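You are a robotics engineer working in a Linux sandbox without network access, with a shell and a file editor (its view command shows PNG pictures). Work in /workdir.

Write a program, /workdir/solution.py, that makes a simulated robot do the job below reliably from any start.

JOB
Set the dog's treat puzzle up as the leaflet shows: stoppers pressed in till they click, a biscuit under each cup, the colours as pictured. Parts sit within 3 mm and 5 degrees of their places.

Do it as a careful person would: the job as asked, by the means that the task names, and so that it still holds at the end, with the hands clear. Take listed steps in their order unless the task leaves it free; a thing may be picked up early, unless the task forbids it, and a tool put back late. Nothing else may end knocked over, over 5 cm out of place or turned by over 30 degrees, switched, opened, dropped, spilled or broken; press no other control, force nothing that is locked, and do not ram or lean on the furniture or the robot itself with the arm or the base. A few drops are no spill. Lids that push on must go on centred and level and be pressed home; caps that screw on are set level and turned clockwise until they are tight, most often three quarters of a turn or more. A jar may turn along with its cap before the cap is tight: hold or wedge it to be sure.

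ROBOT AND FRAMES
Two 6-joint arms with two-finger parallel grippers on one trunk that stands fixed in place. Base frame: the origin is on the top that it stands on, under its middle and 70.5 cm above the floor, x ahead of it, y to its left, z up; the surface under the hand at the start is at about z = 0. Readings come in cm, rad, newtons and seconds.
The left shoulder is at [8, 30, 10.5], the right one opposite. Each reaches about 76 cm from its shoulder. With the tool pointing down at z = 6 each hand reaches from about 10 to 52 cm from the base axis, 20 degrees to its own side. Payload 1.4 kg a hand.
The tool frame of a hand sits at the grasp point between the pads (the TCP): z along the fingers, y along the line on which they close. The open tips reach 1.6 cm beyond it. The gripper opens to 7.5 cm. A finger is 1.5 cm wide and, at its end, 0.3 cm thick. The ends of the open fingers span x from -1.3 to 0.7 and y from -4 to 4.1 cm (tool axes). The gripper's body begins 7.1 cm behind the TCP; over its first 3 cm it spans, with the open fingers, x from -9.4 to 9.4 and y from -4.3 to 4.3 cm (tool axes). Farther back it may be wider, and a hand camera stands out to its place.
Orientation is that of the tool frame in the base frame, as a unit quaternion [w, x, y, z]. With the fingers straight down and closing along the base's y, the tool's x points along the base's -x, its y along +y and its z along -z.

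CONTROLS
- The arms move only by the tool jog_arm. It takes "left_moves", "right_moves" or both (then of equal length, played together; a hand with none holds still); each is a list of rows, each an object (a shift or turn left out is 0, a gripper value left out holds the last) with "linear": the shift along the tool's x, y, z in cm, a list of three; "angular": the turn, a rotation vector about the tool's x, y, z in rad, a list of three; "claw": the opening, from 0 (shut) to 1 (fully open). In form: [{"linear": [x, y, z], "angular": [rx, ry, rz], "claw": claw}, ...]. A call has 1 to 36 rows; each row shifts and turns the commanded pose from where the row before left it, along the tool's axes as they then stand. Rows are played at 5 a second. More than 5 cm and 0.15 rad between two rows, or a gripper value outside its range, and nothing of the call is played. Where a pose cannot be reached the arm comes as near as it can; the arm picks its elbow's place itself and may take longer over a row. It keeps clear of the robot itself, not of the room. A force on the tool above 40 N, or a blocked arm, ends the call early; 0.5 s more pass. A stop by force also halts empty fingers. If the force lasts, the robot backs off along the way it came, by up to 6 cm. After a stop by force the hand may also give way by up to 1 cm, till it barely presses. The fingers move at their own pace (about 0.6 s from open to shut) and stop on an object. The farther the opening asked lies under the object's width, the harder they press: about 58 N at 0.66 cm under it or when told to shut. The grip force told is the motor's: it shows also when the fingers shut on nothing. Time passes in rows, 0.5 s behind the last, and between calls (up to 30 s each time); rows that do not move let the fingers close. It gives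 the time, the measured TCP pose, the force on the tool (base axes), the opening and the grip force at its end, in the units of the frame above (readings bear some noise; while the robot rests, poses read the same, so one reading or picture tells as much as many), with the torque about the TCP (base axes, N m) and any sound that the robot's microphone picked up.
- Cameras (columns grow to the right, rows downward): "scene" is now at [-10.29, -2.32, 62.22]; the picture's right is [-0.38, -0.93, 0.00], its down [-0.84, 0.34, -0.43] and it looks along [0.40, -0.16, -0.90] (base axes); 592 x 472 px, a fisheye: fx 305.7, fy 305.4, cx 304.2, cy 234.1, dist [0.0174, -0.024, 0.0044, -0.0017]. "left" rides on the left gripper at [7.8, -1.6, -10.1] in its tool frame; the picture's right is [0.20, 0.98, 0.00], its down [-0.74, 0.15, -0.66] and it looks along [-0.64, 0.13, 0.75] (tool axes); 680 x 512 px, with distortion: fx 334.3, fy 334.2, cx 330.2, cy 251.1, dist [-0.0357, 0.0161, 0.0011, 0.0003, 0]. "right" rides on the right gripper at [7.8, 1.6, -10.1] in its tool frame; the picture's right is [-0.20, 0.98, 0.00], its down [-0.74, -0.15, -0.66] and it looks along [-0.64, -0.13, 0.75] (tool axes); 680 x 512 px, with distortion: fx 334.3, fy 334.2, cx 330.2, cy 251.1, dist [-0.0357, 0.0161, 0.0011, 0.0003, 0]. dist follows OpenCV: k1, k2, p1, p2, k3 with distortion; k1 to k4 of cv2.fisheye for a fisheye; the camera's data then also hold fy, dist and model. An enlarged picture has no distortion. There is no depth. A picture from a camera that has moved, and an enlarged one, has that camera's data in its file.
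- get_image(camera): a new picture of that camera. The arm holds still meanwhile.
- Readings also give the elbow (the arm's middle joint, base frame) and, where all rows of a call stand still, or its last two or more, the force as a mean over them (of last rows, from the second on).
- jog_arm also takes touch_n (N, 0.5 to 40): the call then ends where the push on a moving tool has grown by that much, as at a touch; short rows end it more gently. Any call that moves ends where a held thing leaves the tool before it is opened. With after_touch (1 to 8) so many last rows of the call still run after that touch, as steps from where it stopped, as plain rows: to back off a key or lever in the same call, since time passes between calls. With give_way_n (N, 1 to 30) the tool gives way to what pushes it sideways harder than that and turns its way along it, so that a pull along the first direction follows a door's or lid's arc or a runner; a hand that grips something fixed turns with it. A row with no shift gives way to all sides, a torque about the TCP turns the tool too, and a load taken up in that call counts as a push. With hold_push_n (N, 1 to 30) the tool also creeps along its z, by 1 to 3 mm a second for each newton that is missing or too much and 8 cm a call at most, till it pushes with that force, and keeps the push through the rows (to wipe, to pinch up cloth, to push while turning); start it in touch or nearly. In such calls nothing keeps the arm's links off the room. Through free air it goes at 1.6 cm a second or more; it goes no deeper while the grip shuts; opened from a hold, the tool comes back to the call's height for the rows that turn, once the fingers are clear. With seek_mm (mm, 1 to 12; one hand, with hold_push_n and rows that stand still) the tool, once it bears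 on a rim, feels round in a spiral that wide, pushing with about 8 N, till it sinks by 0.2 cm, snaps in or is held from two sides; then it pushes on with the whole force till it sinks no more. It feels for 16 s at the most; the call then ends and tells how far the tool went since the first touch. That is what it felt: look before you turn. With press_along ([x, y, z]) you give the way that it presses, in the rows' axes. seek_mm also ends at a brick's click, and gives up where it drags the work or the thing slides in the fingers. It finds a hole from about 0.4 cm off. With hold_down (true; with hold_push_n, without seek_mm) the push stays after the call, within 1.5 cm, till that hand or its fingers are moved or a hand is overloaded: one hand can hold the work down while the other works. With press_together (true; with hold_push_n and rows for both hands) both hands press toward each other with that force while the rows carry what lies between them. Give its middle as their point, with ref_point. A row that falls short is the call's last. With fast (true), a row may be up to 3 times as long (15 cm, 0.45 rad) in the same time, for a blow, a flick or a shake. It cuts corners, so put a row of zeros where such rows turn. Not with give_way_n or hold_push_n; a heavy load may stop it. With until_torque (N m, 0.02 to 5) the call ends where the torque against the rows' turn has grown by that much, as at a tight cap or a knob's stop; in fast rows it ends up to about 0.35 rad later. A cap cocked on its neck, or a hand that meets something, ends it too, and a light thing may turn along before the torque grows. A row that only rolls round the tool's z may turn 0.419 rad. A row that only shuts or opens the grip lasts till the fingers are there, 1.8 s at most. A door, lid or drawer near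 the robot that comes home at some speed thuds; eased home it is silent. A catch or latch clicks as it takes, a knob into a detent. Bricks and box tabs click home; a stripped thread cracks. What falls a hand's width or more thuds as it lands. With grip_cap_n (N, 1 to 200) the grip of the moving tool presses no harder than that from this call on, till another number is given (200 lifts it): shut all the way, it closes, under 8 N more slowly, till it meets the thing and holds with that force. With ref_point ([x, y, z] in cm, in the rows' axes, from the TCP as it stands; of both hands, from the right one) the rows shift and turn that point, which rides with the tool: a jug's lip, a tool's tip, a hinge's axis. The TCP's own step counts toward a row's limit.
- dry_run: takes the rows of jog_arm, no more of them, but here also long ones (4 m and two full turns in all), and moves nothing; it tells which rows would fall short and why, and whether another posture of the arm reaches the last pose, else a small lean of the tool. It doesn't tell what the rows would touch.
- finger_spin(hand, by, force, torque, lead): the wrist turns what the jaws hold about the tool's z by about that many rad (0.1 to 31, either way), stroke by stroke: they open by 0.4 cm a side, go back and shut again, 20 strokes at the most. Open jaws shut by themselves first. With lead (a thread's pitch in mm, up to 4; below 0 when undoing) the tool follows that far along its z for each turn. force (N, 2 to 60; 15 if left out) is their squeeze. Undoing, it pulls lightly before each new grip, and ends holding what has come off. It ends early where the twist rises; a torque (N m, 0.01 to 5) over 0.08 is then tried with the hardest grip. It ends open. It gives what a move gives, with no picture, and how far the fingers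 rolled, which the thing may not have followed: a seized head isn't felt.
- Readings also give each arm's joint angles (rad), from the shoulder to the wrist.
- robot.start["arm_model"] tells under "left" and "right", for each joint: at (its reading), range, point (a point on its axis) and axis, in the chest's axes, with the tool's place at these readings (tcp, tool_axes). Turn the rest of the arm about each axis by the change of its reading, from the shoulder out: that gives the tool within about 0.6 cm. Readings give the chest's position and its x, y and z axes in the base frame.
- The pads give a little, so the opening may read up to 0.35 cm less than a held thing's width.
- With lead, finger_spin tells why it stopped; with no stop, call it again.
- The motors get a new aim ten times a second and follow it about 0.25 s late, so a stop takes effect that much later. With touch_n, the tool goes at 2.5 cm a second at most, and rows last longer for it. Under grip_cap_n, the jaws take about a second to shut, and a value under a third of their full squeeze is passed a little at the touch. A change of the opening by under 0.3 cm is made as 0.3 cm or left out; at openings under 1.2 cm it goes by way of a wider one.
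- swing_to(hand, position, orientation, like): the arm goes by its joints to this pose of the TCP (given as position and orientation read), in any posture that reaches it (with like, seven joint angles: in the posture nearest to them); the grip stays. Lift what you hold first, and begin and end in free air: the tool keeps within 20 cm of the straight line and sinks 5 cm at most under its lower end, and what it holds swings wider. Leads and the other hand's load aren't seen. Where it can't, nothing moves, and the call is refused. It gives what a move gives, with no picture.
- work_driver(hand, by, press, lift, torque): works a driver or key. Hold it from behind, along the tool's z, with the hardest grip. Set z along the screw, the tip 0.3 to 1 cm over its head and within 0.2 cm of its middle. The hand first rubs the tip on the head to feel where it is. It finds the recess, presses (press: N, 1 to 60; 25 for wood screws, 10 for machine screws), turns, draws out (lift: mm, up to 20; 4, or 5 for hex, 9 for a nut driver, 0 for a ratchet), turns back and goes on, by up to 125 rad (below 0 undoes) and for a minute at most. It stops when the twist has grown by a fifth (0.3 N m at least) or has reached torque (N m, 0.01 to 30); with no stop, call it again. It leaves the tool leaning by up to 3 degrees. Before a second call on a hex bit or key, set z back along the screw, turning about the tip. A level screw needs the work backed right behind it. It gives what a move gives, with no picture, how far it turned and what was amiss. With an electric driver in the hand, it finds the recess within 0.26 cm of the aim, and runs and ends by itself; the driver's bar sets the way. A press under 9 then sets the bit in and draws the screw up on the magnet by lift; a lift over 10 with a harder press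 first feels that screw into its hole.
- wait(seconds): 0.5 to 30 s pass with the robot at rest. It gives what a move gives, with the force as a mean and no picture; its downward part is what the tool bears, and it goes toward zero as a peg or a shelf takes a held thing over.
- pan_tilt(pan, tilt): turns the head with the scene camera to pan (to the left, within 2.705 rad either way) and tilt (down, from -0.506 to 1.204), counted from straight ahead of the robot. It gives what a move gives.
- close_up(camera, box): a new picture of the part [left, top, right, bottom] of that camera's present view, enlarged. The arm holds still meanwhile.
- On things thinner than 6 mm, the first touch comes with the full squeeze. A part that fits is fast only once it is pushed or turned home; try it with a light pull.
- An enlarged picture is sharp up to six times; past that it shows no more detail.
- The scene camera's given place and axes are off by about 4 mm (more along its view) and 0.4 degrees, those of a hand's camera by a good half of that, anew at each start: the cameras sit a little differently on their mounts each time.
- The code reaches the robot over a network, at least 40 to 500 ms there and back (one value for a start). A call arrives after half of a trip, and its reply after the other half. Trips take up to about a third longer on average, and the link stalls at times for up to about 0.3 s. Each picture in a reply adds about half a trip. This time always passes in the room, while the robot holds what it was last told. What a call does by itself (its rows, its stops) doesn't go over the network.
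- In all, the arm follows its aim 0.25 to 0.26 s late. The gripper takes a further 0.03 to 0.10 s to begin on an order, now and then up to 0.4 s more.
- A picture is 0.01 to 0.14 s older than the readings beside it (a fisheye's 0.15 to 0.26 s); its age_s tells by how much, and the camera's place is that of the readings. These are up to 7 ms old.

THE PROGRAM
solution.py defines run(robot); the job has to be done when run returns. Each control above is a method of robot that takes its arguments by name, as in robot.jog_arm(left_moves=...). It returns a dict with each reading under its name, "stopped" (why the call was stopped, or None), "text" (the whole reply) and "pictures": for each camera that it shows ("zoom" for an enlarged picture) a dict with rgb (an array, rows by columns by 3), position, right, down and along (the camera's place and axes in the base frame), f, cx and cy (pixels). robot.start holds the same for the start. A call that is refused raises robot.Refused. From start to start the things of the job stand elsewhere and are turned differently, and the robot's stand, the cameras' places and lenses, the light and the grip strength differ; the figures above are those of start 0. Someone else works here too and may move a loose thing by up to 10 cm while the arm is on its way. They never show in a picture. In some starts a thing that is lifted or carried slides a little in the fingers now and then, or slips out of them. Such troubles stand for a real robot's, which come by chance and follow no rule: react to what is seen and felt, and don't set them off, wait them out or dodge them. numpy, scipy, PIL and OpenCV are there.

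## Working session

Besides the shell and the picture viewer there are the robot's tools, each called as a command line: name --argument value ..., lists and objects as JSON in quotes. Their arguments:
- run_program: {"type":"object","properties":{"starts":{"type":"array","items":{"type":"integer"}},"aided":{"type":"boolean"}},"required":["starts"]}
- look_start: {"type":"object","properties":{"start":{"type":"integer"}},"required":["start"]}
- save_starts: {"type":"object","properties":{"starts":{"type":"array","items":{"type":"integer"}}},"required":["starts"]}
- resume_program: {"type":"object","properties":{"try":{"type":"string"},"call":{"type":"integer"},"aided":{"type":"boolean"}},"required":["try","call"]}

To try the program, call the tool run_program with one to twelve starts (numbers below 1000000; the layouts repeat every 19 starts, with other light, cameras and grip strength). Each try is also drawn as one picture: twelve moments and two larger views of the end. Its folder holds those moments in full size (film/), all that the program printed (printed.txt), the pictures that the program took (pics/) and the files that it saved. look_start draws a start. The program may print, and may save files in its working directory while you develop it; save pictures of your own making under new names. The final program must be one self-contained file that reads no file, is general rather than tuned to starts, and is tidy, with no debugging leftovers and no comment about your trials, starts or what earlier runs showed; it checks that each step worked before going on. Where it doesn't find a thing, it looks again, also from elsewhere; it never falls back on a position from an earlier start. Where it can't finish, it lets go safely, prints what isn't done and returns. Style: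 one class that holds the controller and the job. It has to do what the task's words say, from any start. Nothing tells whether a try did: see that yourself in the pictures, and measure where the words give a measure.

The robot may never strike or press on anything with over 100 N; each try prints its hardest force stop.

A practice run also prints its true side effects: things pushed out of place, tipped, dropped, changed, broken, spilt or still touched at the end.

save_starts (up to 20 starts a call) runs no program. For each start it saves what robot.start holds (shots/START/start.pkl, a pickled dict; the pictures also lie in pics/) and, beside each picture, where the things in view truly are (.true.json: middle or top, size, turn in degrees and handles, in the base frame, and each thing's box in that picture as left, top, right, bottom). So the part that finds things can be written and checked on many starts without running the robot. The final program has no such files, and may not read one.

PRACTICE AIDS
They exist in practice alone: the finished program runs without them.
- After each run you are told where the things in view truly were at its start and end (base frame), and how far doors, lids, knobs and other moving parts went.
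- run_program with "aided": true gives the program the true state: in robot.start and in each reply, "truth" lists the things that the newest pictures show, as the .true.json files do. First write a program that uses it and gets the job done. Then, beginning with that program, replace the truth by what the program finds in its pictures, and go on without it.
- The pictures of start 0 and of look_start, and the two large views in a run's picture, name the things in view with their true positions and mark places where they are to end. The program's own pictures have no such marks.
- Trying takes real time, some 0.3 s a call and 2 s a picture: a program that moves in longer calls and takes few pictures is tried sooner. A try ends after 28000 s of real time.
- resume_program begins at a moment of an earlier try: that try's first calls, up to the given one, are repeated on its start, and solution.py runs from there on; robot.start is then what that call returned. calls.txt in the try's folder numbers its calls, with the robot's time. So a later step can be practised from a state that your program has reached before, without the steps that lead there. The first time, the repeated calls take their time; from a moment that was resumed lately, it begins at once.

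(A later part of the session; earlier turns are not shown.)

View /workdir/tmp/a.png

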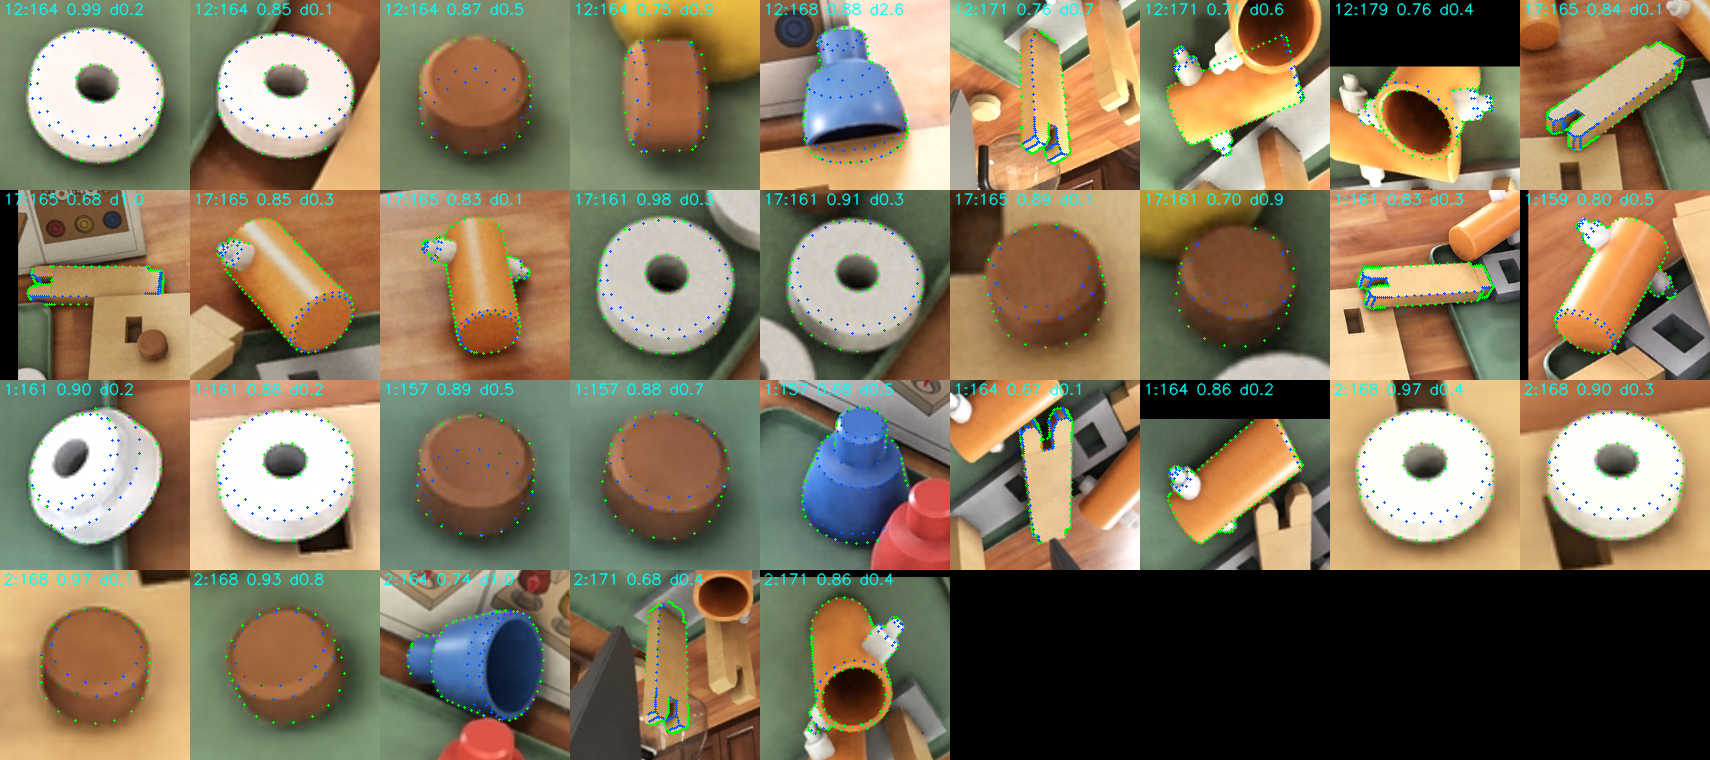

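```bash
cd /workdir && ls && wc -l src/*.py && cat build.sh && cat src/a_geom.py
```

```text
build.sh
dev.py
ed.py
kin.py
layouts.py
lg.sh
pics
refit.py
resume.py
runs
scene.py
shapefit.py
shots
show.py
sm.sh
solution.py
src
start0
tmp
util.py
view.py
vis.py
  565 src/a_geom.py
  157 src/b_parts.py
  193 src/c_arm.py
  738 src/d_job.py
  211 src/z_dev.py
 1864 total
#!/bin/sh
cd /workdir
cat src/a_geom.py src/b_parts.py src/c_arm.py src/d_job.py > tmp/core.py
if [ "$1" = final ]; then cp tmp/core.py solution.py; else cat tmp/core.py src/z_dev.py > solution.py; fi
python3 -m py_compile solution.py && wc -l solution.py; rm -rf __pycache__
"""Sets up the dog's treat puzzle in the leaflet's order: uprights, bottles, stoppers, biscuits, cups.

Lengths are in cm and poses are 4x4 matrices. Every part has a solid model. Its pose is measured by
fitting the model's edges to a picture; a held part and its seat are measured in the same picture,
so the errors of the arm and of the camera's mount drop out of the last correction.
"""
from collections import Counter
from contextlib import suppress
from functools import lru_cache
from itertools import permutations, product
from types import SimpleNamespace

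import cv2
import numpy as np
from scipy.optimize import least_squares
from scipy.spatial import ConvexHull
from scipy.spatial.transform import Rotation

X, Y, Z = np.eye(3)
DEG = np.pi / 180


# ---------------------------------------------------------------- poses

def pose(rotation=None, position=(0, 0, 0)):
    T = np.eye(4)
    if rotation is not None:
        T[:3, :3] = rotation
    T[:3, 3] = position
    return T


def from_axes(axes, position):
    u, _, vt = np.linalg.svd(np.transpose(axes))
    return pose(u @ vt, position)


def shift(x=0.0, y=0.0, z=0.0):
    return pose(None, (x, y, z))


def turn(vector):
    """The pose that turns about the origin by a rotation vector."""
    return pose(cv2.Rodrigues(np.asarray(vector, float))[0])


def turn_about(point, vector):
    return shift(*point) @ turn(vector) @ shift(*-np.asarray(point))


def inverse(T):
    return pose(T[:3, :3].T, -T[:3, :3].T @ T[:3, 3])


def carry(T, points):
    return np.asarray(points, float) @ T[:3, :3].T + T[:3, 3]


def rotvec(T):
    return Rotation.from_matrix(T[:3, :3]).as_rotvec()


def unit(v):
    v = np.asarray(v, float)
    return v / np.maximum(np.linalg.norm(v, axis=-1, keepdims=True), 1e-9)


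def heading(T):
    """Direction of a pose's x axis seen from above, in degrees."""
    return np.degrees(np.arctan2(T[1, 0], T[0, 0]))


def tilt(T):
    """Angle between a pose's z axis and the vertical, in degrees."""
    return np.degrees(np.arccos(np.clip(T[2, 2], -1, 1)))


def wrap(degrees, period=360):
    return (degrees + period / 2) % period - period / 2


def level(position, yaw=0.0):
    return shift(*position) @ turn(Z * yaw * DEG)


def tool_pose(position, yaw, lean):
    """Fingers down, leaning by `lean` degrees towards the heading `yaw` and closing across it."""
    return level(position, yaw) @ turn(Y * (180 - lean) * DEG)


def between(A, B, share):
    start, end = A[:3, 3], B[:3, 3]
    rotation = A[:3, :3] @ turn(rotvec(inverse(A) @ B) * share)[:3, :3]
    return pose(rotation, start + (end - start) * share)


def difference(A, B):
    """Shift and turn (base axes) that lead from pose A to pose B."""
    return np.r_[B[:3, 3] - A[:3, 3], rotvec(B @ inverse(A))]


def distance(A, B):
    return np.linalg.norm(B[:3, 3] - A[:3, 3])


def angle(A, B):
    return np.degrees(np.linalg.norm(rotvec(B @ inverse(A))))


# ---------------------------------------------------------------- solid models
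# An edge sample is a row: point, tangent, and the normals of the two faces that meet there.

def line_samples(a, b, normal_a, normal_b, step=0.2, most=200):
    a, b = np.asarray(a, float), np.asarray(b, float)
    count = int(np.clip(round(np.linalg.norm(b - a) / step), 1, most))
    points = a + np.outer((np.arange(count) + 0.5) / count, b - a)
    return np.hstack([points, np.tile(np.r_[unit(b - a), normal_a, normal_b], (count, 1))])


def circle(count):
    angles = np.arange(count) * 2 * np.pi / count
    return np.c_[np.cos(angles), np.sin(angles), np.zeros(count)]


def ring_samples(centre, radius, slope_a, slope_b, count=48):
    """A level circle; a slope is the (radial, upward) normal of an adjoining face."""
    radial = circle(count)
    normals = [radial * out + Z * up for out, up in (slope_a, slope_b)]
    return np.hstack([np.asarray(centre) + radius * radial, np.cross(Z, radial)] + normals)


def rim(centre, radius):
    """The edge of a round hole in a level face."""
    return ring_samples(centre, radius, (0, 1), (-0.2, -1), max(24, int(24 * radius)))


def moved_samples(T, samples):
    rows = samples.reshape(-1, 4, 3) @ T[:3, :3].T
    rows[:, 0] += T[:3, 3]
    return rows.reshape(-1, 12)


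def core_of(corners, count=40):
    """Points spread through the inside of a convex solid."""
    mixes = np.random.default_rng(0).dirichlet(np.full(len(corners), 1.5 / len(corners)), count)
    return 0.8 * mixes @ corners + 0.2 * corners.mean(0)


def hull(points, **spacing):
    """A convex solid with flat faces."""
    points = np.asarray(points, float)
    mesh = ConvexHull(points)
    edges = []
    for i, neighbours in enumerate(mesh.neighbors):
        for j in neighbours[neighbours > i]:
            normal_a, normal_b = mesh.equations[i, :3], mesh.equations[j, :3]
            if normal_a @ normal_b < 0.995:
                a, b = np.intersect1d(mesh.simplices[i], mesh.simplices[j])
                edges.append(line_samples(points[a], points[b], normal_a, normal_b, **spacing))
    planes = np.unique(mesh.equations.round(5), axis=0)
    return SimpleNamespace(planes=planes, edges=np.vstack(edges), corners=points, core=core_of(points),
                           profile=None, slopes=None, frame=np.eye(4))


def stack(*layers, **spacing):
    """The hull of level rectangles, each given as (z, x from, x to, y from, y to)."""
    return hull([(x, y, z) for z, x0, x1, y0, y1 in layers for x in (x0, x1) for y in (y0, y1)], **spacing)


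def lathe(*profile):
    """A convex solid of revolution about the z axis, from (radius, height) pairs."""
    profile = np.asarray(profile, float)
    slopes = [(0, -1)] + [unit([dz, -dr]) for dr, dz in np.diff(profile, axis=0)] + [(0, 1)]
    rings = [ring_samples(Z * z, r, slopes[i], slopes[i + 1], max(16, int(24 * r)))
             for i, (r, z) in enumerate(profile)]
    corners = np.vstack([r * circle(16) + Z * z for r, z in profile])
    planes = np.unique(ConvexHull(corners).equations.round(5), axis=0)
    return SimpleNamespace(planes=planes, edges=np.vstack(rings), corners=corners, core=core_of(corners),
                           profile=profile, slopes=slopes[1:-1], frame=np.eye(4))


def moved(T, solid):
    return SimpleNamespace(planes=solid.planes @ inverse(T), edges=moved_samples(T, solid.edges),
                           corners=carry(T, solid.corners), core=carry(T, solid.core),
                           profile=solid.profile, slopes=solid.slopes, frame=T @ solid.frame)


def lathe_outline(solid, eye):
    """The lines along which a solid of revolution curves away from the eye."""
    eye = carry(inverse(solid.frame), eye)
    away, direction = np.hypot(eye[0], eye[1]), np.arctan2(eye[1], eye[0])
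    lines = [np.zeros((0, 12))]
    for (r0, z0), (r1, z1), (out, up) in zip(solid.profile, solid.profile[1:], solid.slopes):
        cosine = (r0 - up * (eye[2] - z0) / out) / max(away, 1e-6)
        for side in (-1, 1) if abs(cosine) < 1 else ():
            radial = carry(turn(Z * (direction + side * np.arccos(cosine))), X)
            a, b, normal = radial * r0 + Z * z0, radial * r1 + Z * z1, radial * out + Z * up
            towards = 0.1 * unit(eye - a)
            lines.append(line_samples(a, b, normal + towards, normal - towards))
    return moved_samples(solid.frame, np.vstack(lines))


def shape(solids, colours=(), rims=(), blur=0.03, **facts):
    """A thing made of convex solids, with the rims of its holes; `blur` is how unsure its outline is."""
    points = np.vstack([solid.edges[::3, :3] for solid in solids] + [solid.corners for solid in solids])
    middle = (points.min(0) + points.max(0)) / 2
    return SimpleNamespace(solids=solids, colours=colours, rims=np.vstack([np.zeros((0, 12)), *rims]), blur=blur,
                           points=points, middle=middle, radius=np.linalg.norm(points - middle, axis=1).max(), **facts)


def lowest(body, T):
    return (body.points @ T[2, :3]).min() + T[2, 3]


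def clearance(bodies, obstacles, enough=3.0):
    """The least distance between two lists of (shape, pose); negative where they overlap."""
    least = enough
    for a, place_a in bodies:
        for b, place_b in obstacles:
            a_in_b = inverse(place_b) @ place_a
            for inner, outer, T in (a, b, a_in_b), (b, a, inverse(a_in_b)):
                points = carry(T, inner.points)
                points = points[np.linalg.norm(points - outer.middle, axis=1) < outer.radius + least]
                if len(points) == 0:
                    break
                least = min(least, *(-depth_in(solid, points).max() for solid in outer.solids))
    return least


def hidden_by(solid, points, eye, margin):
    """Which points have the solid, grown by the margin, between them and the eye."""
    start = points @ solid.planes[:, :3].T + solid.planes[:, 3] - margin
    rate = (eye - points) @ solid.planes[:, :3].T
    at = -start / np.where(np.abs(rate) < 1e-9, 1e-9, rate)
    enter = np.where(rate <= -1e-9, at, 0).max(axis=1, initial=0)
    leave = np.where(rate > -1e-9, at, 1).min(axis=1, initial=1)
    return enter < leave


def depth_in(solid, points):
    """How far points lie inside a solid; outside it, minus a lower bound of their distance."""
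    return -(points @ solid.planes[:, :3].T + solid.planes[:, 3]).max(axis=-1)


def hidden_by_others(points, eye, others):
    hidden, rays = np.zeros(len(points), bool), unit(points - eye)
    for other, place in others:
        back = inverse(place)
        near = np.linalg.norm(np.cross(rays, carry(place, other.middle) - eye), axis=1) < other.radius + other.blur
        for solid in other.solids if near.any() else ():
            hidden[near] |= hidden_by(solid, carry(back, points[near]), carry(back, eye), other.blur)
    return hidden


def visible_edges(part, T, eye):
    """The part's edge samples that the eye sees, which lie on its outline, and their solids' numbers."""
    local_eye = carry(inverse(T), eye)
    groups = []
    for solid in part.solids:
        samples = solid.edges
        if solid.profile is not None:
            samples = np.vstack([samples, lathe_outline(solid, local_eye)])
        for other in part.solids:
            if other is not solid:
                samples = samples[depth_in(other, samples[:, :3]) < -0.015]
        groups.append(samples)
    groups[0] = np.vstack([groups[0], part.rims])
    samples = np.vstack(groups)
    owner = np.repeat(np.arange(len(groups)), [len(group) for group in groups])
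    sight = local_eye - samples[:, :3]
    front_a, front_b = (samples[:, 6:9] * sight).sum(1) > 0, (samples[:, 9:] * sight).sum(1) > 0
    seen, outline = front_a | front_b, front_a ^ front_b
    for solid in part.solids:
        seen[seen] = ~hidden_by(solid, samples[seen, :3], local_eye, -0.02)
    return samples[seen], outline[seen], owner[seen]


# ---------------------------------------------------------------- pictures

def make_view(picture):
    """A picture with its camera; `T` is the camera's pose."""
    rgb = np.ascontiguousarray(picture["rgb"][..., :3], np.float32)
    return SimpleNamespace(
        smooth=cv2.GaussianBlur(rgb, (0, 0), 0.7), hiders=[],
        T=from_axes([picture["right"], picture["down"], picture["along"]], picture["position"]),
        size=np.array(rgb.shape[1::-1]), f=np.array([picture["f"], picture.get("fy", picture["f"])]),
        centre=np.array([picture["cx"], picture["cy"]]), fisheye=picture.get("model") == "fisheye",
        dist=np.asarray(picture.get("dist", np.zeros(5)), float))


def project(view, points):
    """Pixels of points in the base frame; points behind the camera land far outside the picture."""
    local = carry(inverse(view.T), points)
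    depth = np.maximum(local[..., 2], 1e-3)
    x, y, k = local[..., 0] / depth, local[..., 1] / depth, view.dist
    r2 = x * x + y * y
    if view.fisheye:
        radius = np.sqrt(r2) + 1e-9
        theta = np.arctan(radius)
        gain = theta / radius * np.polyval([k[3], k[2], k[1], k[0], 1], theta * theta)
        x, y = x * gain, y * gain
    else:
        r2 = np.minimum(r2, 2.5)
        gain = 1 + r2 * (k[0] + r2 * (k[1] + r2 * k[4]))
        skew = 2 * np.clip(k[2] * y + k[3] * x, -0.1, 0.1)
        x, y = x * (gain + skew) + k[3] * r2, y * (gain + skew) + k[2] * r2
    return np.stack([x, y], -1) * view.f + view.centre


def in_picture(view, pixels, margin=3):
    return ((pixels > margin) & (pixels < view.size - 1 - margin)).all(-1)


def sample(image, pixels):
    """The image's values at pixels, given as an array of any shape that ends in 2."""
    flat = np.clip(pixels.reshape(-1, 2), -10, 5000).astype(np.float32)
    count = len(flat)
    flat = np.vstack([flat, np.zeros((256 - count % 256, 2), np.float32)]).reshape(-1, 256, 2)
    values = cv2.remap(image, flat, None, cv2.INTER_LINEAR, borderMode=cv2.BORDER_REPLICATE)
    return values.reshape(-1, *image.shape[2:])[:count].reshape(pixels.shape[:-1] + image.shape[2:])


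def chroma(rgb):
    """Colour without brightness: a point in the plane whose angle is the hue; grey lies at 0."""
    rgb = np.asarray(rgb, float)
    return rgb @ np.array([[1, 0], [-0.5, 0.866], [-0.5, -0.866]]) / (rgb.sum(-1, keepdims=True) + 20)


def likeness(colours, reference, slack=1.0):
    """1 where colours have the reference's chroma, falling quickly with hue and slowly with saturation."""
    size = np.linalg.norm(reference, axis=-1)
    along = unit(reference + 1e-6)
    offset = chroma(colours) - reference
    saturation = (offset * along).sum(-1) / (0.05 + 0.4 * size)
    hue = (offset * along[..., ::-1] * [1, -1]).sum(-1) / (0.035 + 0.03 * size)
    return np.exp(-0.5 * (saturation ** 2 + hue ** 2) / slack ** 2)


def resemblance(colours, rgb):
    """How like a colour the colours are, allowing for light, shade and overexposed channels."""
    rgb, full = np.asarray(rgb, float), colours > 235
    gain = (colours * ~full).sum(-1, keepdims=True) / np.maximum((rgb * ~full).sum(-1, keepdims=True), 1)
    colours = np.where(full, np.maximum(colours, gain * rgb), colours)
    brightness = np.log((colours.sum(-1) + 20) / rgb.sum(-1))
    return likeness(colours, chroma(rgb)) * np.exp(-0.5 * (brightness / 0.55) ** 2)


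def in_sight(view, points, others):
    hidden = hidden_by_others(points, view.T[:3, 3], [*others, *view.hiders])
    return in_picture(view, project(view, points)) & ~hidden


def seen_colours(view, points, others=()):
    """The picture's colours at those of the points that it shows."""
    return sample(view.smooth, project(view, points[in_sight(view, points, others)]))


def edge_candidates(view, part, T, others, reach):
    """For each visible edge sample, the likeliest colour steps across it within `reach` cm."""
    samples, outline, owner = visible_edges(part, T, view.T[:3, 3])
    keep = in_sight(view, carry(T, samples[:, :3]), others)
    if (keep & outline).sum() < 3:
        return None
    sight = keep[outline].mean()
    samples, outline, owner = samples[keep], outline[keep], owner[keep]
    placed = moved_samples(T, samples)
    points = placed[:, :3]
    pixels = project(view, points)
    along = unit(project(view, points + 0.01 * placed[:, 3:6]) - pixels)
    across = along[:, ::-1] * [1, -1]
    outward = project(view, points + 0.01 * (placed[:, 6:9] + placed[:, 9:])) - pixels
    across *= np.where((outward * across).sum(1) < 0, -1, 1)[:, None]
    scale = view.f[0] / np.median(np.linalg.norm(points - view.T[:3, 3], axis=1))
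    span = max(2.5, reach * scale)
    step = max(0.5, span / 30)
    offsets = np.arange(-np.ceil(span / step) - 2, np.ceil(span / step) + 3) * step
    line = pixels[:, None] + offsets[:, None] * across[:, None]
    profile = sum(sample(view.smooth, line + side * along[:, None]) for side in (-2, 0, 2)) / 3
    slope = np.linalg.norm(profile[:, 2:] - profile[:, :-2], axis=2)
    peaks = np.where((slope[:, 1:-1] > slope[:, :-2]) & (slope[:, 1:-1] >= slope[:, 2:]), slope[:, 1:-1], 0)
    best = np.argsort(-peaks, axis=1)[:, :5]
    before, top, after = (np.take_along_axis(slope, best + i, 1) for i in range(3))
    refinement = np.clip(0.5 * (before - after) / np.minimum(before - 2 * top + after, -1e-6), -1, 1)
    offset = offsets[best + 2] + refinement * step
    strength = np.maximum(np.take_along_axis(peaks, best, 1) - 2, 0)
    weight = strength / (strength + 6)
    inner, outer = (sample(view.smooth, pixels[:, None] + (offset + side)[..., None] * across[:, None])
                    for side in (-2, 2))
    for number, solid in enumerate(part.solids):
        rows = outline & (owner == number)
        colours = seen_colours(view, carry(T, solid.core), others) if rows.any() else ()
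        if len(colours) > 3:
            own = np.median(chroma(colours), axis=0)
            weight[rows] *= (0.2 + 0.8 * likeness(inner[rows], own, 1.5)) * (1 - 0.4 * likeness(outer[rows], own))
    weight[~outline] *= 0.3
    return SimpleNamespace(view=view, points=samples[:, :3], outline=outline, pixels=pixels, across=across,
                           offset=offset, weight=weight, span=span, scale=scale, sight=sight)


def edge_slopes(found, T, pivot):
    """By how many pixels each sample moves across its edge for 1 cm along each of the pivot's axes."""
    points = carry(T, found.points)
    pixels = project(found.view, points)
    return np.stack([((project(found.view, points + 1e-3 * axis) - pixels) * found.across).sum(1) * 1e3
                     for axis in (T @ pivot)[:3, :3].T], 1)


def likely_shifts(found, T, pivot, spread, reach, count):
    """The shifts within reach, well apart, at which the most edge samples meet a candidate."""
    ranges = [np.linspace(-1, 1, 11) * min(reach, 3 * s) if s > reach / 12 else [0.0] for s in spread[:3]]
    shifts = np.stack(np.meshgrid(*ranges), -1).reshape(-1, 3)
    some = slice(None, None, 1 + len(found.points) // 250)
    gaps = found.offset[some, None] - (edge_slopes(found, T, pivot)[some] @ shifts.T)[..., None]
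    near = np.maximum(1 - np.abs(gaps) / max(1.5, found.span / 4), 0)
    votes = (near * found.weight[some, None]).max(2).mean(0) - 0.01 * ((shifts / spread[:3]) ** 2).sum(1)
    for _ in range(count):
        best = shifts[np.argmax(votes)]
        yield best
        votes[np.linalg.norm(shifts - best, axis=1) < 0.45 * reach] -= 1


def edge_residuals(found, T, tolerance):
    """Each sample's distance in pixels to its likeliest candidate, with that match's weight."""
    travelled = ((project(found.view, carry(T, found.points)) - found.pixels) * found.across).sum(1)
    gaps = found.offset - travelled[:, None]
    weights = found.weight / (1 + (gaps / tolerance) ** 2) ** 2
    best = weights.argmax(1)[:, None]
    return np.take_along_axis(gaps, best, 1)[:, 0], np.take_along_axis(weights, best, 1)[:, 0]


def fit(view, part, guess, spread, reach, others=(), starts=None, pivot=None, tries=1):
    """Fits a part's pose to the edges in a picture, looking up to `reach` cm from the guess or `starts`.

    `spread` is how far the pose may be from the guess: three shifts (cm) and three turns (degrees)
    in the frame `pivot`, by default the part's own axes at its middle. The result's `score` ranks it
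    among others, and `sight` tells how much of the outline was in sight.
    """
    spread = np.asarray(spread, float)
    prior = 1 / np.r_[spread[:3], spread[3:] * DEG] ** 2
    pivot = shift(*part.middle) if pivot is None else pivot
    back = inverse(pivot)

    def departure(T):
        offset = inverse(guess @ pivot) @ T @ pivot
        return np.r_[offset[:3, 3], rotvec(offset)]

    def refine(T, stages):
        while stages[-1] > 0.1:
            stages.append(stages[-1] * 0.55)
        for stage in stages + stages[-1:]:
            found = edge_candidates(view, part, T, others, stage)
            if found is None:
                return unseen
            for narrowing in (0.6, 0.45, 0.35, 0.25):
                gaps, weights = edge_residuals(found, T, max(found.span * narrowing, 0.7))
                weights = weights / (0.3 + (0.02 * found.scale) ** 2)
                slopes = edge_slopes(found, T, pivot)
                jacobian = np.hstack([slopes, np.cross(carry(back, found.points), slopes)])
                step = np.linalg.solve(np.diag(prior) + jacobian.T @ (jacobian * weights[:, None]),
                                       jacobian.T @ (gaps * weights) - prior * departure(T))
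                T = T @ pivot @ shift(*step[:3]) @ turn(step[3:]) @ back
        support = edge_residuals(found, T, 1.0)[1].sum() / max(found.outline.sum(), 12)
        return SimpleNamespace(T=T, sight=found.sight, score=support - 0.002 * prior @ departure(T) ** 2)

    unseen = SimpleNamespace(T=guess, sight=0.0, score=-np.inf)
    results = [unseen]
    for start in starts or [guess]:
        first = edge_candidates(view, part, start, others, reach)
        for offset in likely_shifts(first, start, pivot, spread, reach, tries) if first else ():
            results.append(refine(start @ pivot @ shift(*offset) @ back, [reach * (0.6 if tries == 1 else 0.35)]))
    return best_of(results)


def best_of(fits):
    return max(fits, key=lambda result: result.score)


def colour_match(view, part, T, others=()):
    """How well the picture has each of the part's colours where it should be, from 0 to 1."""
    matches = []
    for colour in set(part.colours):
        core = np.vstack([solid.core for solid, own in zip(part.solids, part.colours) if own == colour])
        colours = seen_colours(view, carry(T, core), others)
        if len(colours) > 5:
            matches.append(np.percentile(resemblance(colours, colour), 70))
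    return min(matches, default=0.0)


def along_edges(view, pixels, things, width):
    """Which pixels lie on the edges of the things."""
    drawing = np.zeros(view.size[::-1], np.uint8)
    for thing, T in things:
        samples = moved_samples(T, visible_edges(thing, T, view.T[:3, 3])[0])
        lines = np.stack([project(view, samples[:, :3] + half * samples[:, 3:6]) for half in (-0.3, 0.3)], 1)
        lines = lines[in_picture(view, lines, -30).all(1)]
        cv2.polylines(drawing, list(lines.round().astype(np.int32)), False, 1, max(3, int(width)))
    return sample(drawing, pixels) > 0


def clarity(view, part, T, others=(), doubt=0.0):
    """The share of a part's outline at which the picture has an edge, however faint, that runs the same way.

    What is hidden or lies on the edges of other things cannot be checked; `doubt` of it counts as missing.
    """
    found = edge_candidates(view, part, T, others, 0.1)
    if found is None:
        return 0.0
    pixels, across = found.pixels[found.outline], found.across[found.outline, None]
    along = across[..., ::-1] * [1, -1]

    def change(at, step, aside):
        pairs = [sample(view.smooth, at + step + k * aside) - sample(view.smooth, at - step + k * aside)
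                 for k in (-1, 0, 1)]
        return np.linalg.norm(np.mean(pairs, axis=0), axis=-1)

    near = pixels[:, None] + np.linspace(-1, 1, 5)[:, None] * (1 + 0.03 * found.scale) * across
    steps, ripples = change(near, across, 2 * along), change(near, 2 * along, across) / 2
    edges = np.take_along_axis(steps ** 2 / (steps ** 2 + 3 * ripples ** 2 + 25), steps.argmax(1)[:, None], 1)
    checked = ~along_edges(view, pixels, others, 0.5 * found.scale)
    return edges[checked].sum() / max(12, checked.sum() + doubt * (len(pixels) / found.sight - checked.sum()))


def search(view, part, attitudes, places, count, variants=1):
    """The likeliest poses of a part in a picture: one of the attitudes, shifted to one of the places.

    Of the `count` poses, no more than `variants` lie at one place.
    """
    palette = list(dict.fromkeys(part.colours))
    alike = np.dstack([resemblance(view.smooth, colour) for colour in palette]).astype(np.float32)
    likely = cv2.blur(alike[..., 0], (15, 15))

    def rate(spots, samples, colours):
        """For each spot, how well the outline's samples part the colours inside from others outside."""
        across = unit(np.cross(samples[:, 3:6], samples[:, :3] + spots.mean(0) - eye))
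        across *= part.grain * np.sign((across * (samples[:, 6:9] + samples[:, 9:])).sum(1))[:, None]
        inner, outer = (project(view, spots[:, None] + samples[:, :3] + side * across) for side in (-1, 1))
        own = np.s_[:, np.arange(len(colours)), colours]
        step = np.linalg.norm(sample(view.smooth, inner) - sample(view.smooth, outer), axis=-1)
        edge = step / (step + 25) * sample(alike, inner)[own] * (1 - 0.5 * sample(alike, outer)[own])
        return (edge * in_picture(view, outer)).sum(1) / max(len(colours), 1)

    eye, hits = view.T[:3, 3], []
    tiles = np.unique(places // 15, axis=0, return_inverse=True)[1].ravel()
    for attitude in attitudes:
        pixels = project(view, places + carry(attitude, part.middle))
        possible = in_picture(view, pixels) & (sample(likely, pixels) > 0.2)
        for tile in np.unique(tiles[possible]):
            spots = places[possible & (tiles == tile)]
            samples, outline, owner = visible_edges(part, attitude, eye - spots.mean(0))
            for most in 14, 60:
                some = np.flatnonzero(outline)[::1 + outline.sum() // most]
                colours = np.array([palette.index(part.colours[i]) for i in owner[some]], int)
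                scores = rate(spots, moved_samples(attitude, samples[some]), colours)
                best = np.argsort(-scores)[:100]
                spots, scores = spots[best], scores[best]
            hits += [(score, spot, attitude) for score, spot in zip(scores[:40], spots) if score > 0.1]
    chosen, middle = [], shift(*part.middle)
    for _, place, attitude in sorted(hits, key=lambda hit: -hit[0])[:2000]:
        T = shift(*place) @ attitude
        near = [other for other in chosen if distance(T @ middle, other @ middle) < 2]
        if len(near) < variants and all(angle(T, other) > 15 for other in near):
            chosen.append(T)
        if len(chosen) == count:
            break
    return chosen
```

```bash
cd /workdir && cat src/b_parts.py
```

```text
# ---------------------------------------------------------------- the puzzle's parts
# The board's x axis points from its wells to its mortises. A part's origin is the middle of its underside,
# but a bottle's lies between its pins.

WOOD, WHITE = (205, 165, 105), (225, 224, 220)
BOARD_TOP, TRAY_FLOOR = 2.4, 0.4
COLUMNS = (8.3, 0.0, -8.3)
MORTISES = [shift(5, y, 0.9) for y in COLUMNS]
CRADLES = [shift(5, y, 13.15) for y in (4.15, -4.15)]
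WELLS = [shift(-5, y, 1.9) for y in COLUMNS]
HOLLOWS = [shift(-5, y, 1.52) for y in COLUMNS]
MOUTH = shift(z=1.19)
PAD = np.array([-0.3, 0, 0.9])


def upright_solids():
    solids = [[(1.5, -2, 2, -0.8, 0.8), (11.85, -2, 2, -0.8, 0.8)],
              [(0, -1.37, 1.37, -0.67, 0.67), (0.13, -1.5, 1.5, -0.8, 0.8), (1.5, -1.5, 1.5, -0.8, 0.8)]]
    prong = (11.85, 0.47, 2), (13.4, 0.47, 2), (13.8, 0.685, 2), (14.2, 0.9, 1.6)
    solids += [[(z, side * inner, side * outer, -0.8, 0.8) for z, inner, outer in prong] for side in (-1, 1)]
    return [stack(*layers, step=0.11, most=24) for layers in solids]


def pin_solids(side):
    collar, pin = lathe((0.8, 1.9), (0.8, 3.08), (0.66, 3.22)), lathe((0.4, 3.22), (0.4, 3.86), (0.26, 4))
    return [moved(turn(X * side * 90 * DEG), solid) for solid in (collar, pin)]


def board_rims():
    corners = np.array([(1.55, 0.85), (-1.55, 0.85), (-1.55, -0.85), (1.55, -0.85)])
    for y in COLUMNS:
        yield rim((-5, y, BOARD_TOP), 2.72)
        for a, b in zip(corners, np.roll(corners, 1, axis=0)):
            inward = np.r_[-0.2 * unit(a + b), -1]
            yield line_samples(np.r_[a + (5, y), BOARD_TOP], np.r_[b + (5, y), BOARD_TOP], Z, inward, 0.15)


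def board_with(items):
    """The board with these parts in their seats, as one shape."""
    slab = stack((0, -9.2, 9.2, -12.5, 12.5), (BOARD_TOP, -9.2, 9.2, -12.5, 12.5), step=0.4)
    solids = [slab] + [moved(item.seat, solid) for item in items for solid in item.kind.solids]
    colours = [(235, 195, 130)] + [colour for item in items for colour in item.kind.colours]
    return shape(solids, colours, board_rims(), name="board", grain=0.5)


def tray_rim(*rails):
    """What stands up from a tray's floor: its walls, and the rails of a rack."""
    sides = [stack((0, *side), (1.2, *side), step=0.6) for side in ((10.3, 11, -14, 14), (-10, 10, 14.3, 15))]
    return shape([moved(turn(Z * yaw * DEG), side) for side in sides for yaw in (0, 180)]
                 + [stack((TRAY_FLOOR, *rail), (2, *rail), step=0.4) for rail in rails])


def grasps(*kinds):
    """Ways to hold a standing part, from (turn about it, height of the pads, its width there, dislike)."""
    return [SimpleNamespace(T=tool_pose(Z * height, yaw, lean) @ shift(*-PAD), width=width, direct=True,
                            cost=dislike + ((lean - 22) / 12) ** 2)
            for yaw, height, width, dislike in kinds for lean in (-6, 1, 8, 15, 22, 29, 36, 43)]


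def part(name, solids, colours, rims=(), **facts):
    """A loose part, which looks the same after a turn by `period`.

    `force` is the grip on it (None if it is brittle) and `push` the most that it is pushed home with.
    It is carried to `hover` above its seat and can first touch the seat from `entry` above.
    Once dropped it may lie in one of its `falls`, given as (tilt, turn about itself). It is then taken
    at one of its `waists`, and comes to stand if it is let go at a tilt of no more than `steady`.
    """
    return shape(solids, colours, rims, name=name, grain=0.3, **facts)


def cup(name, colour):
    solids = [lathe((2.5, 0), (2.61, 0.11), (2.61, 0.8), (2.0, 3.4), (1.2, 3.9)),
              lathe((1.2, 3.9), (1.2, 5.5), (1.0, 5.7))]
    return part(name, solids, [colour] * 2, period=15, grasps=grasps((0, 5.0, 2.4, 0)), printed=0.65 * np.array(colour),
                force=18, push=4, entry=0.5, hover=3.5, falls=[(103, 0)], waists=[4.7, 5.1], steady=30)


BOARD = board_with([])
TRAY = shape([stack((0, -10.3, 10.3, -14.3, 14.3), (1.2, -11, 11, -15, 15), step=0.5)], [(100, 125, 95)],
             name="tray", grain=0.5)
RIM, RIM_WITH_RACK = tray_rim(), tray_rim((2.85, 3.55, -9.9, 9.9), (6.85, 7.55, -9.9, 9.9))
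LEAFLET = shape([stack((0, 0, 19, -21, 21), (26.4, 14.5, 14.6, -21, 21), step=0.8)], [(185, 183, 175)],
                name="leaflet", grain=0.8)
PAGE = np.array([unit((14.5, 0, 26.4)), Y, (0, 0, 0)])
PICTURED_WELLS = np.array([(2.2, y, 4.05) for y in (-12.2, -15.3, -18.3)])
UPRIGHT = part("upright", upright_solids(), [WOOD] * 4, period=180, grasps=grasps((0, 9.5, 1.6, 0), (90, 10.5, 4.0, 6)),
               force=55, push=8, entry=1.5, hover=3.5, falls=[(90, 90), (90, 0)], waists=[9.5, 7.5], steady=0)
BOTTLE = part("bottle", [lathe((1.92, -6.66), (2.1, -6.48), (2.1, 1.84)), *pin_solids(1), *pin_solids(-1)],
              [(205, 122, 52)] + [WHITE] * 4, [rim(Z * 1.84, 1.74)], period=180,
              grasps=grasps((90, -1.8, 4.2, 0), (70, -1.8, 4.2, 0.5), (110, -1.8, 4.2, 0.5), (0, 1.8, 4.2, 12)),
              force=25, push=4, entry=2.75, hover=5.0, falls=[(90, 25), (90, -25)], waists=[-2.4, -3.6, -4.6], steady=15)
STOPPER = part("stopper", [lathe((2.16, 0.65), (2.16, 1.76), (1.96, 1.96)), lathe((1.58, 0), (1.7, 0.18), (1.7, 0.65))],
               [WHITE] * 2, [rim(Z * 1.96, 0.7)], period=15, grasps=grasps((0, 1.6, 4.3, 0)),
               force=50, push=32, entry=0.65, hover=2.8, falls=[(90, 0), (180, 0)], waists=[1.2], steady=60)
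BISCUIT = part("biscuit", [lathe((1.2, 0), (1.45, 0.25), (1.45, 1.55), (1.2, 1.8))], [(135, 88, 58)], period=15,
               grasps=grasps((0, 1.45, 2.9, 0)), force=None, push=0, entry=0.4, hover=2.8,
               falls=[(90, 0)], waists=[0.9], steady=45)
CUPS = [cup("red cup", (180, 60, 50)), cup("yellow cup", (215, 185, 70)), cup("blue cup", (60, 100, 165))]
KIT = [UPRIGHT] * 3 + [BOTTLE] * 2 + [STOPPER] * 2 + [BISCUIT] * 3 + CUPS
KINDS = {kind.name: kind for kind in KIT}


def resting(kind, rotation):
    """The pose in which a part that is turned so rests on the plane z = 0, with its middle over the origin."""
    x, y, _ = carry(rotation, kind.middle)
    return shift(-x, -y, -lowest(kind, rotation)) @ rotation


def attitudes_of(kind, fallen):
    """The ways in which a part may stand or, after a fall, also lie."""
    turns = [turn(Z * yaw * DEG) for yaw in (range(-90, 90, 10) if kind.period == 180 else [0])]
    for over, roll in kind.falls if fallen else ():
        yaws = np.arange(0, 360, min(15, 36 / kind.radius)) if over < 180 else [0]
        turns += [turn(Z * yaw * DEG) @ turn(Y * over * DEG) @ turn(Z * roll * DEG) for yaw in yaws]
    return [resting(kind, rotation) for rotation in turns]


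def fit_loose(view, kind, T, others, fallen, reach, rounds=0):
    """Fits a loose part; in each further round also from turns in which it would look much the same."""
    spin = 8 if kind.period == 180 else 0.1
    spread = (0.7, 0.7, 0.7, 8, 8, spin) if fallen else (1, 1, 0.25, 0.6, 0.6, spin)
    turns = [Z * degrees for degrees in (-35, -15, 15, 35) if kind.period == 180]
    turns += [axis * degrees for axis in (X, Y) for degrees in (-20, 20, 180) if fallen]
    best = fit(view, kind, T, spread, reach, others, tries=5 if reach > 0.75 else 3)
    for _ in range(rounds):
        starts = [best.T @ turn_about(kind.middle, vector * DEG) for vector in turns]
        fits = [fit(view, kind, start, spread, 0.75, others, tries=2) for start in starts]
        fits = [result for result in fits if result.score > best.score + 0.02 and lowest(kind, result.T) > -0.8]
        if not fits:
            break
        best = best_of(fits)
    return best


def pads_on(grip):
    """In a held part's frame: the point between the pads, with y across them and z along the part."""
    tool = inverse(grip)
    across = unit(tool[:3, 1] * [1, 1, 0])
    return from_axes([np.cross(across, Z), across, Z], carry(tool, PAD))


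def slack(item):
    """How far a held part can slide before it leaves the fingers."""
    return max(0.1, item.kind.points[:, 2].max() - pads_on(item.grip)[2, 3])


def fit_held(view, kind, tool, grips, others, loose=False):
    """Fits a held part, which can only shift and turn as the pads let it, from each of the grips."""
    spread = (0.6, 0.12, 0.6, 2, 10) if loose else (0.6, 0.08, 0.6, 1, 8)
    return fit(view, kind, tool @ grips[0], (*spread, 8 if kind is BOTTLE else 0.7), 0.6, others,
               starts=[tool @ grip for grip in grips], pivot=pads_on(grips[0]), tries=4)


def table_places(x_range, y_range, z, step):
    return np.stack(np.meshgrid(np.arange(*x_range, step), np.arange(*y_range, step), [z]), -1).reshape(-1, 3)
```

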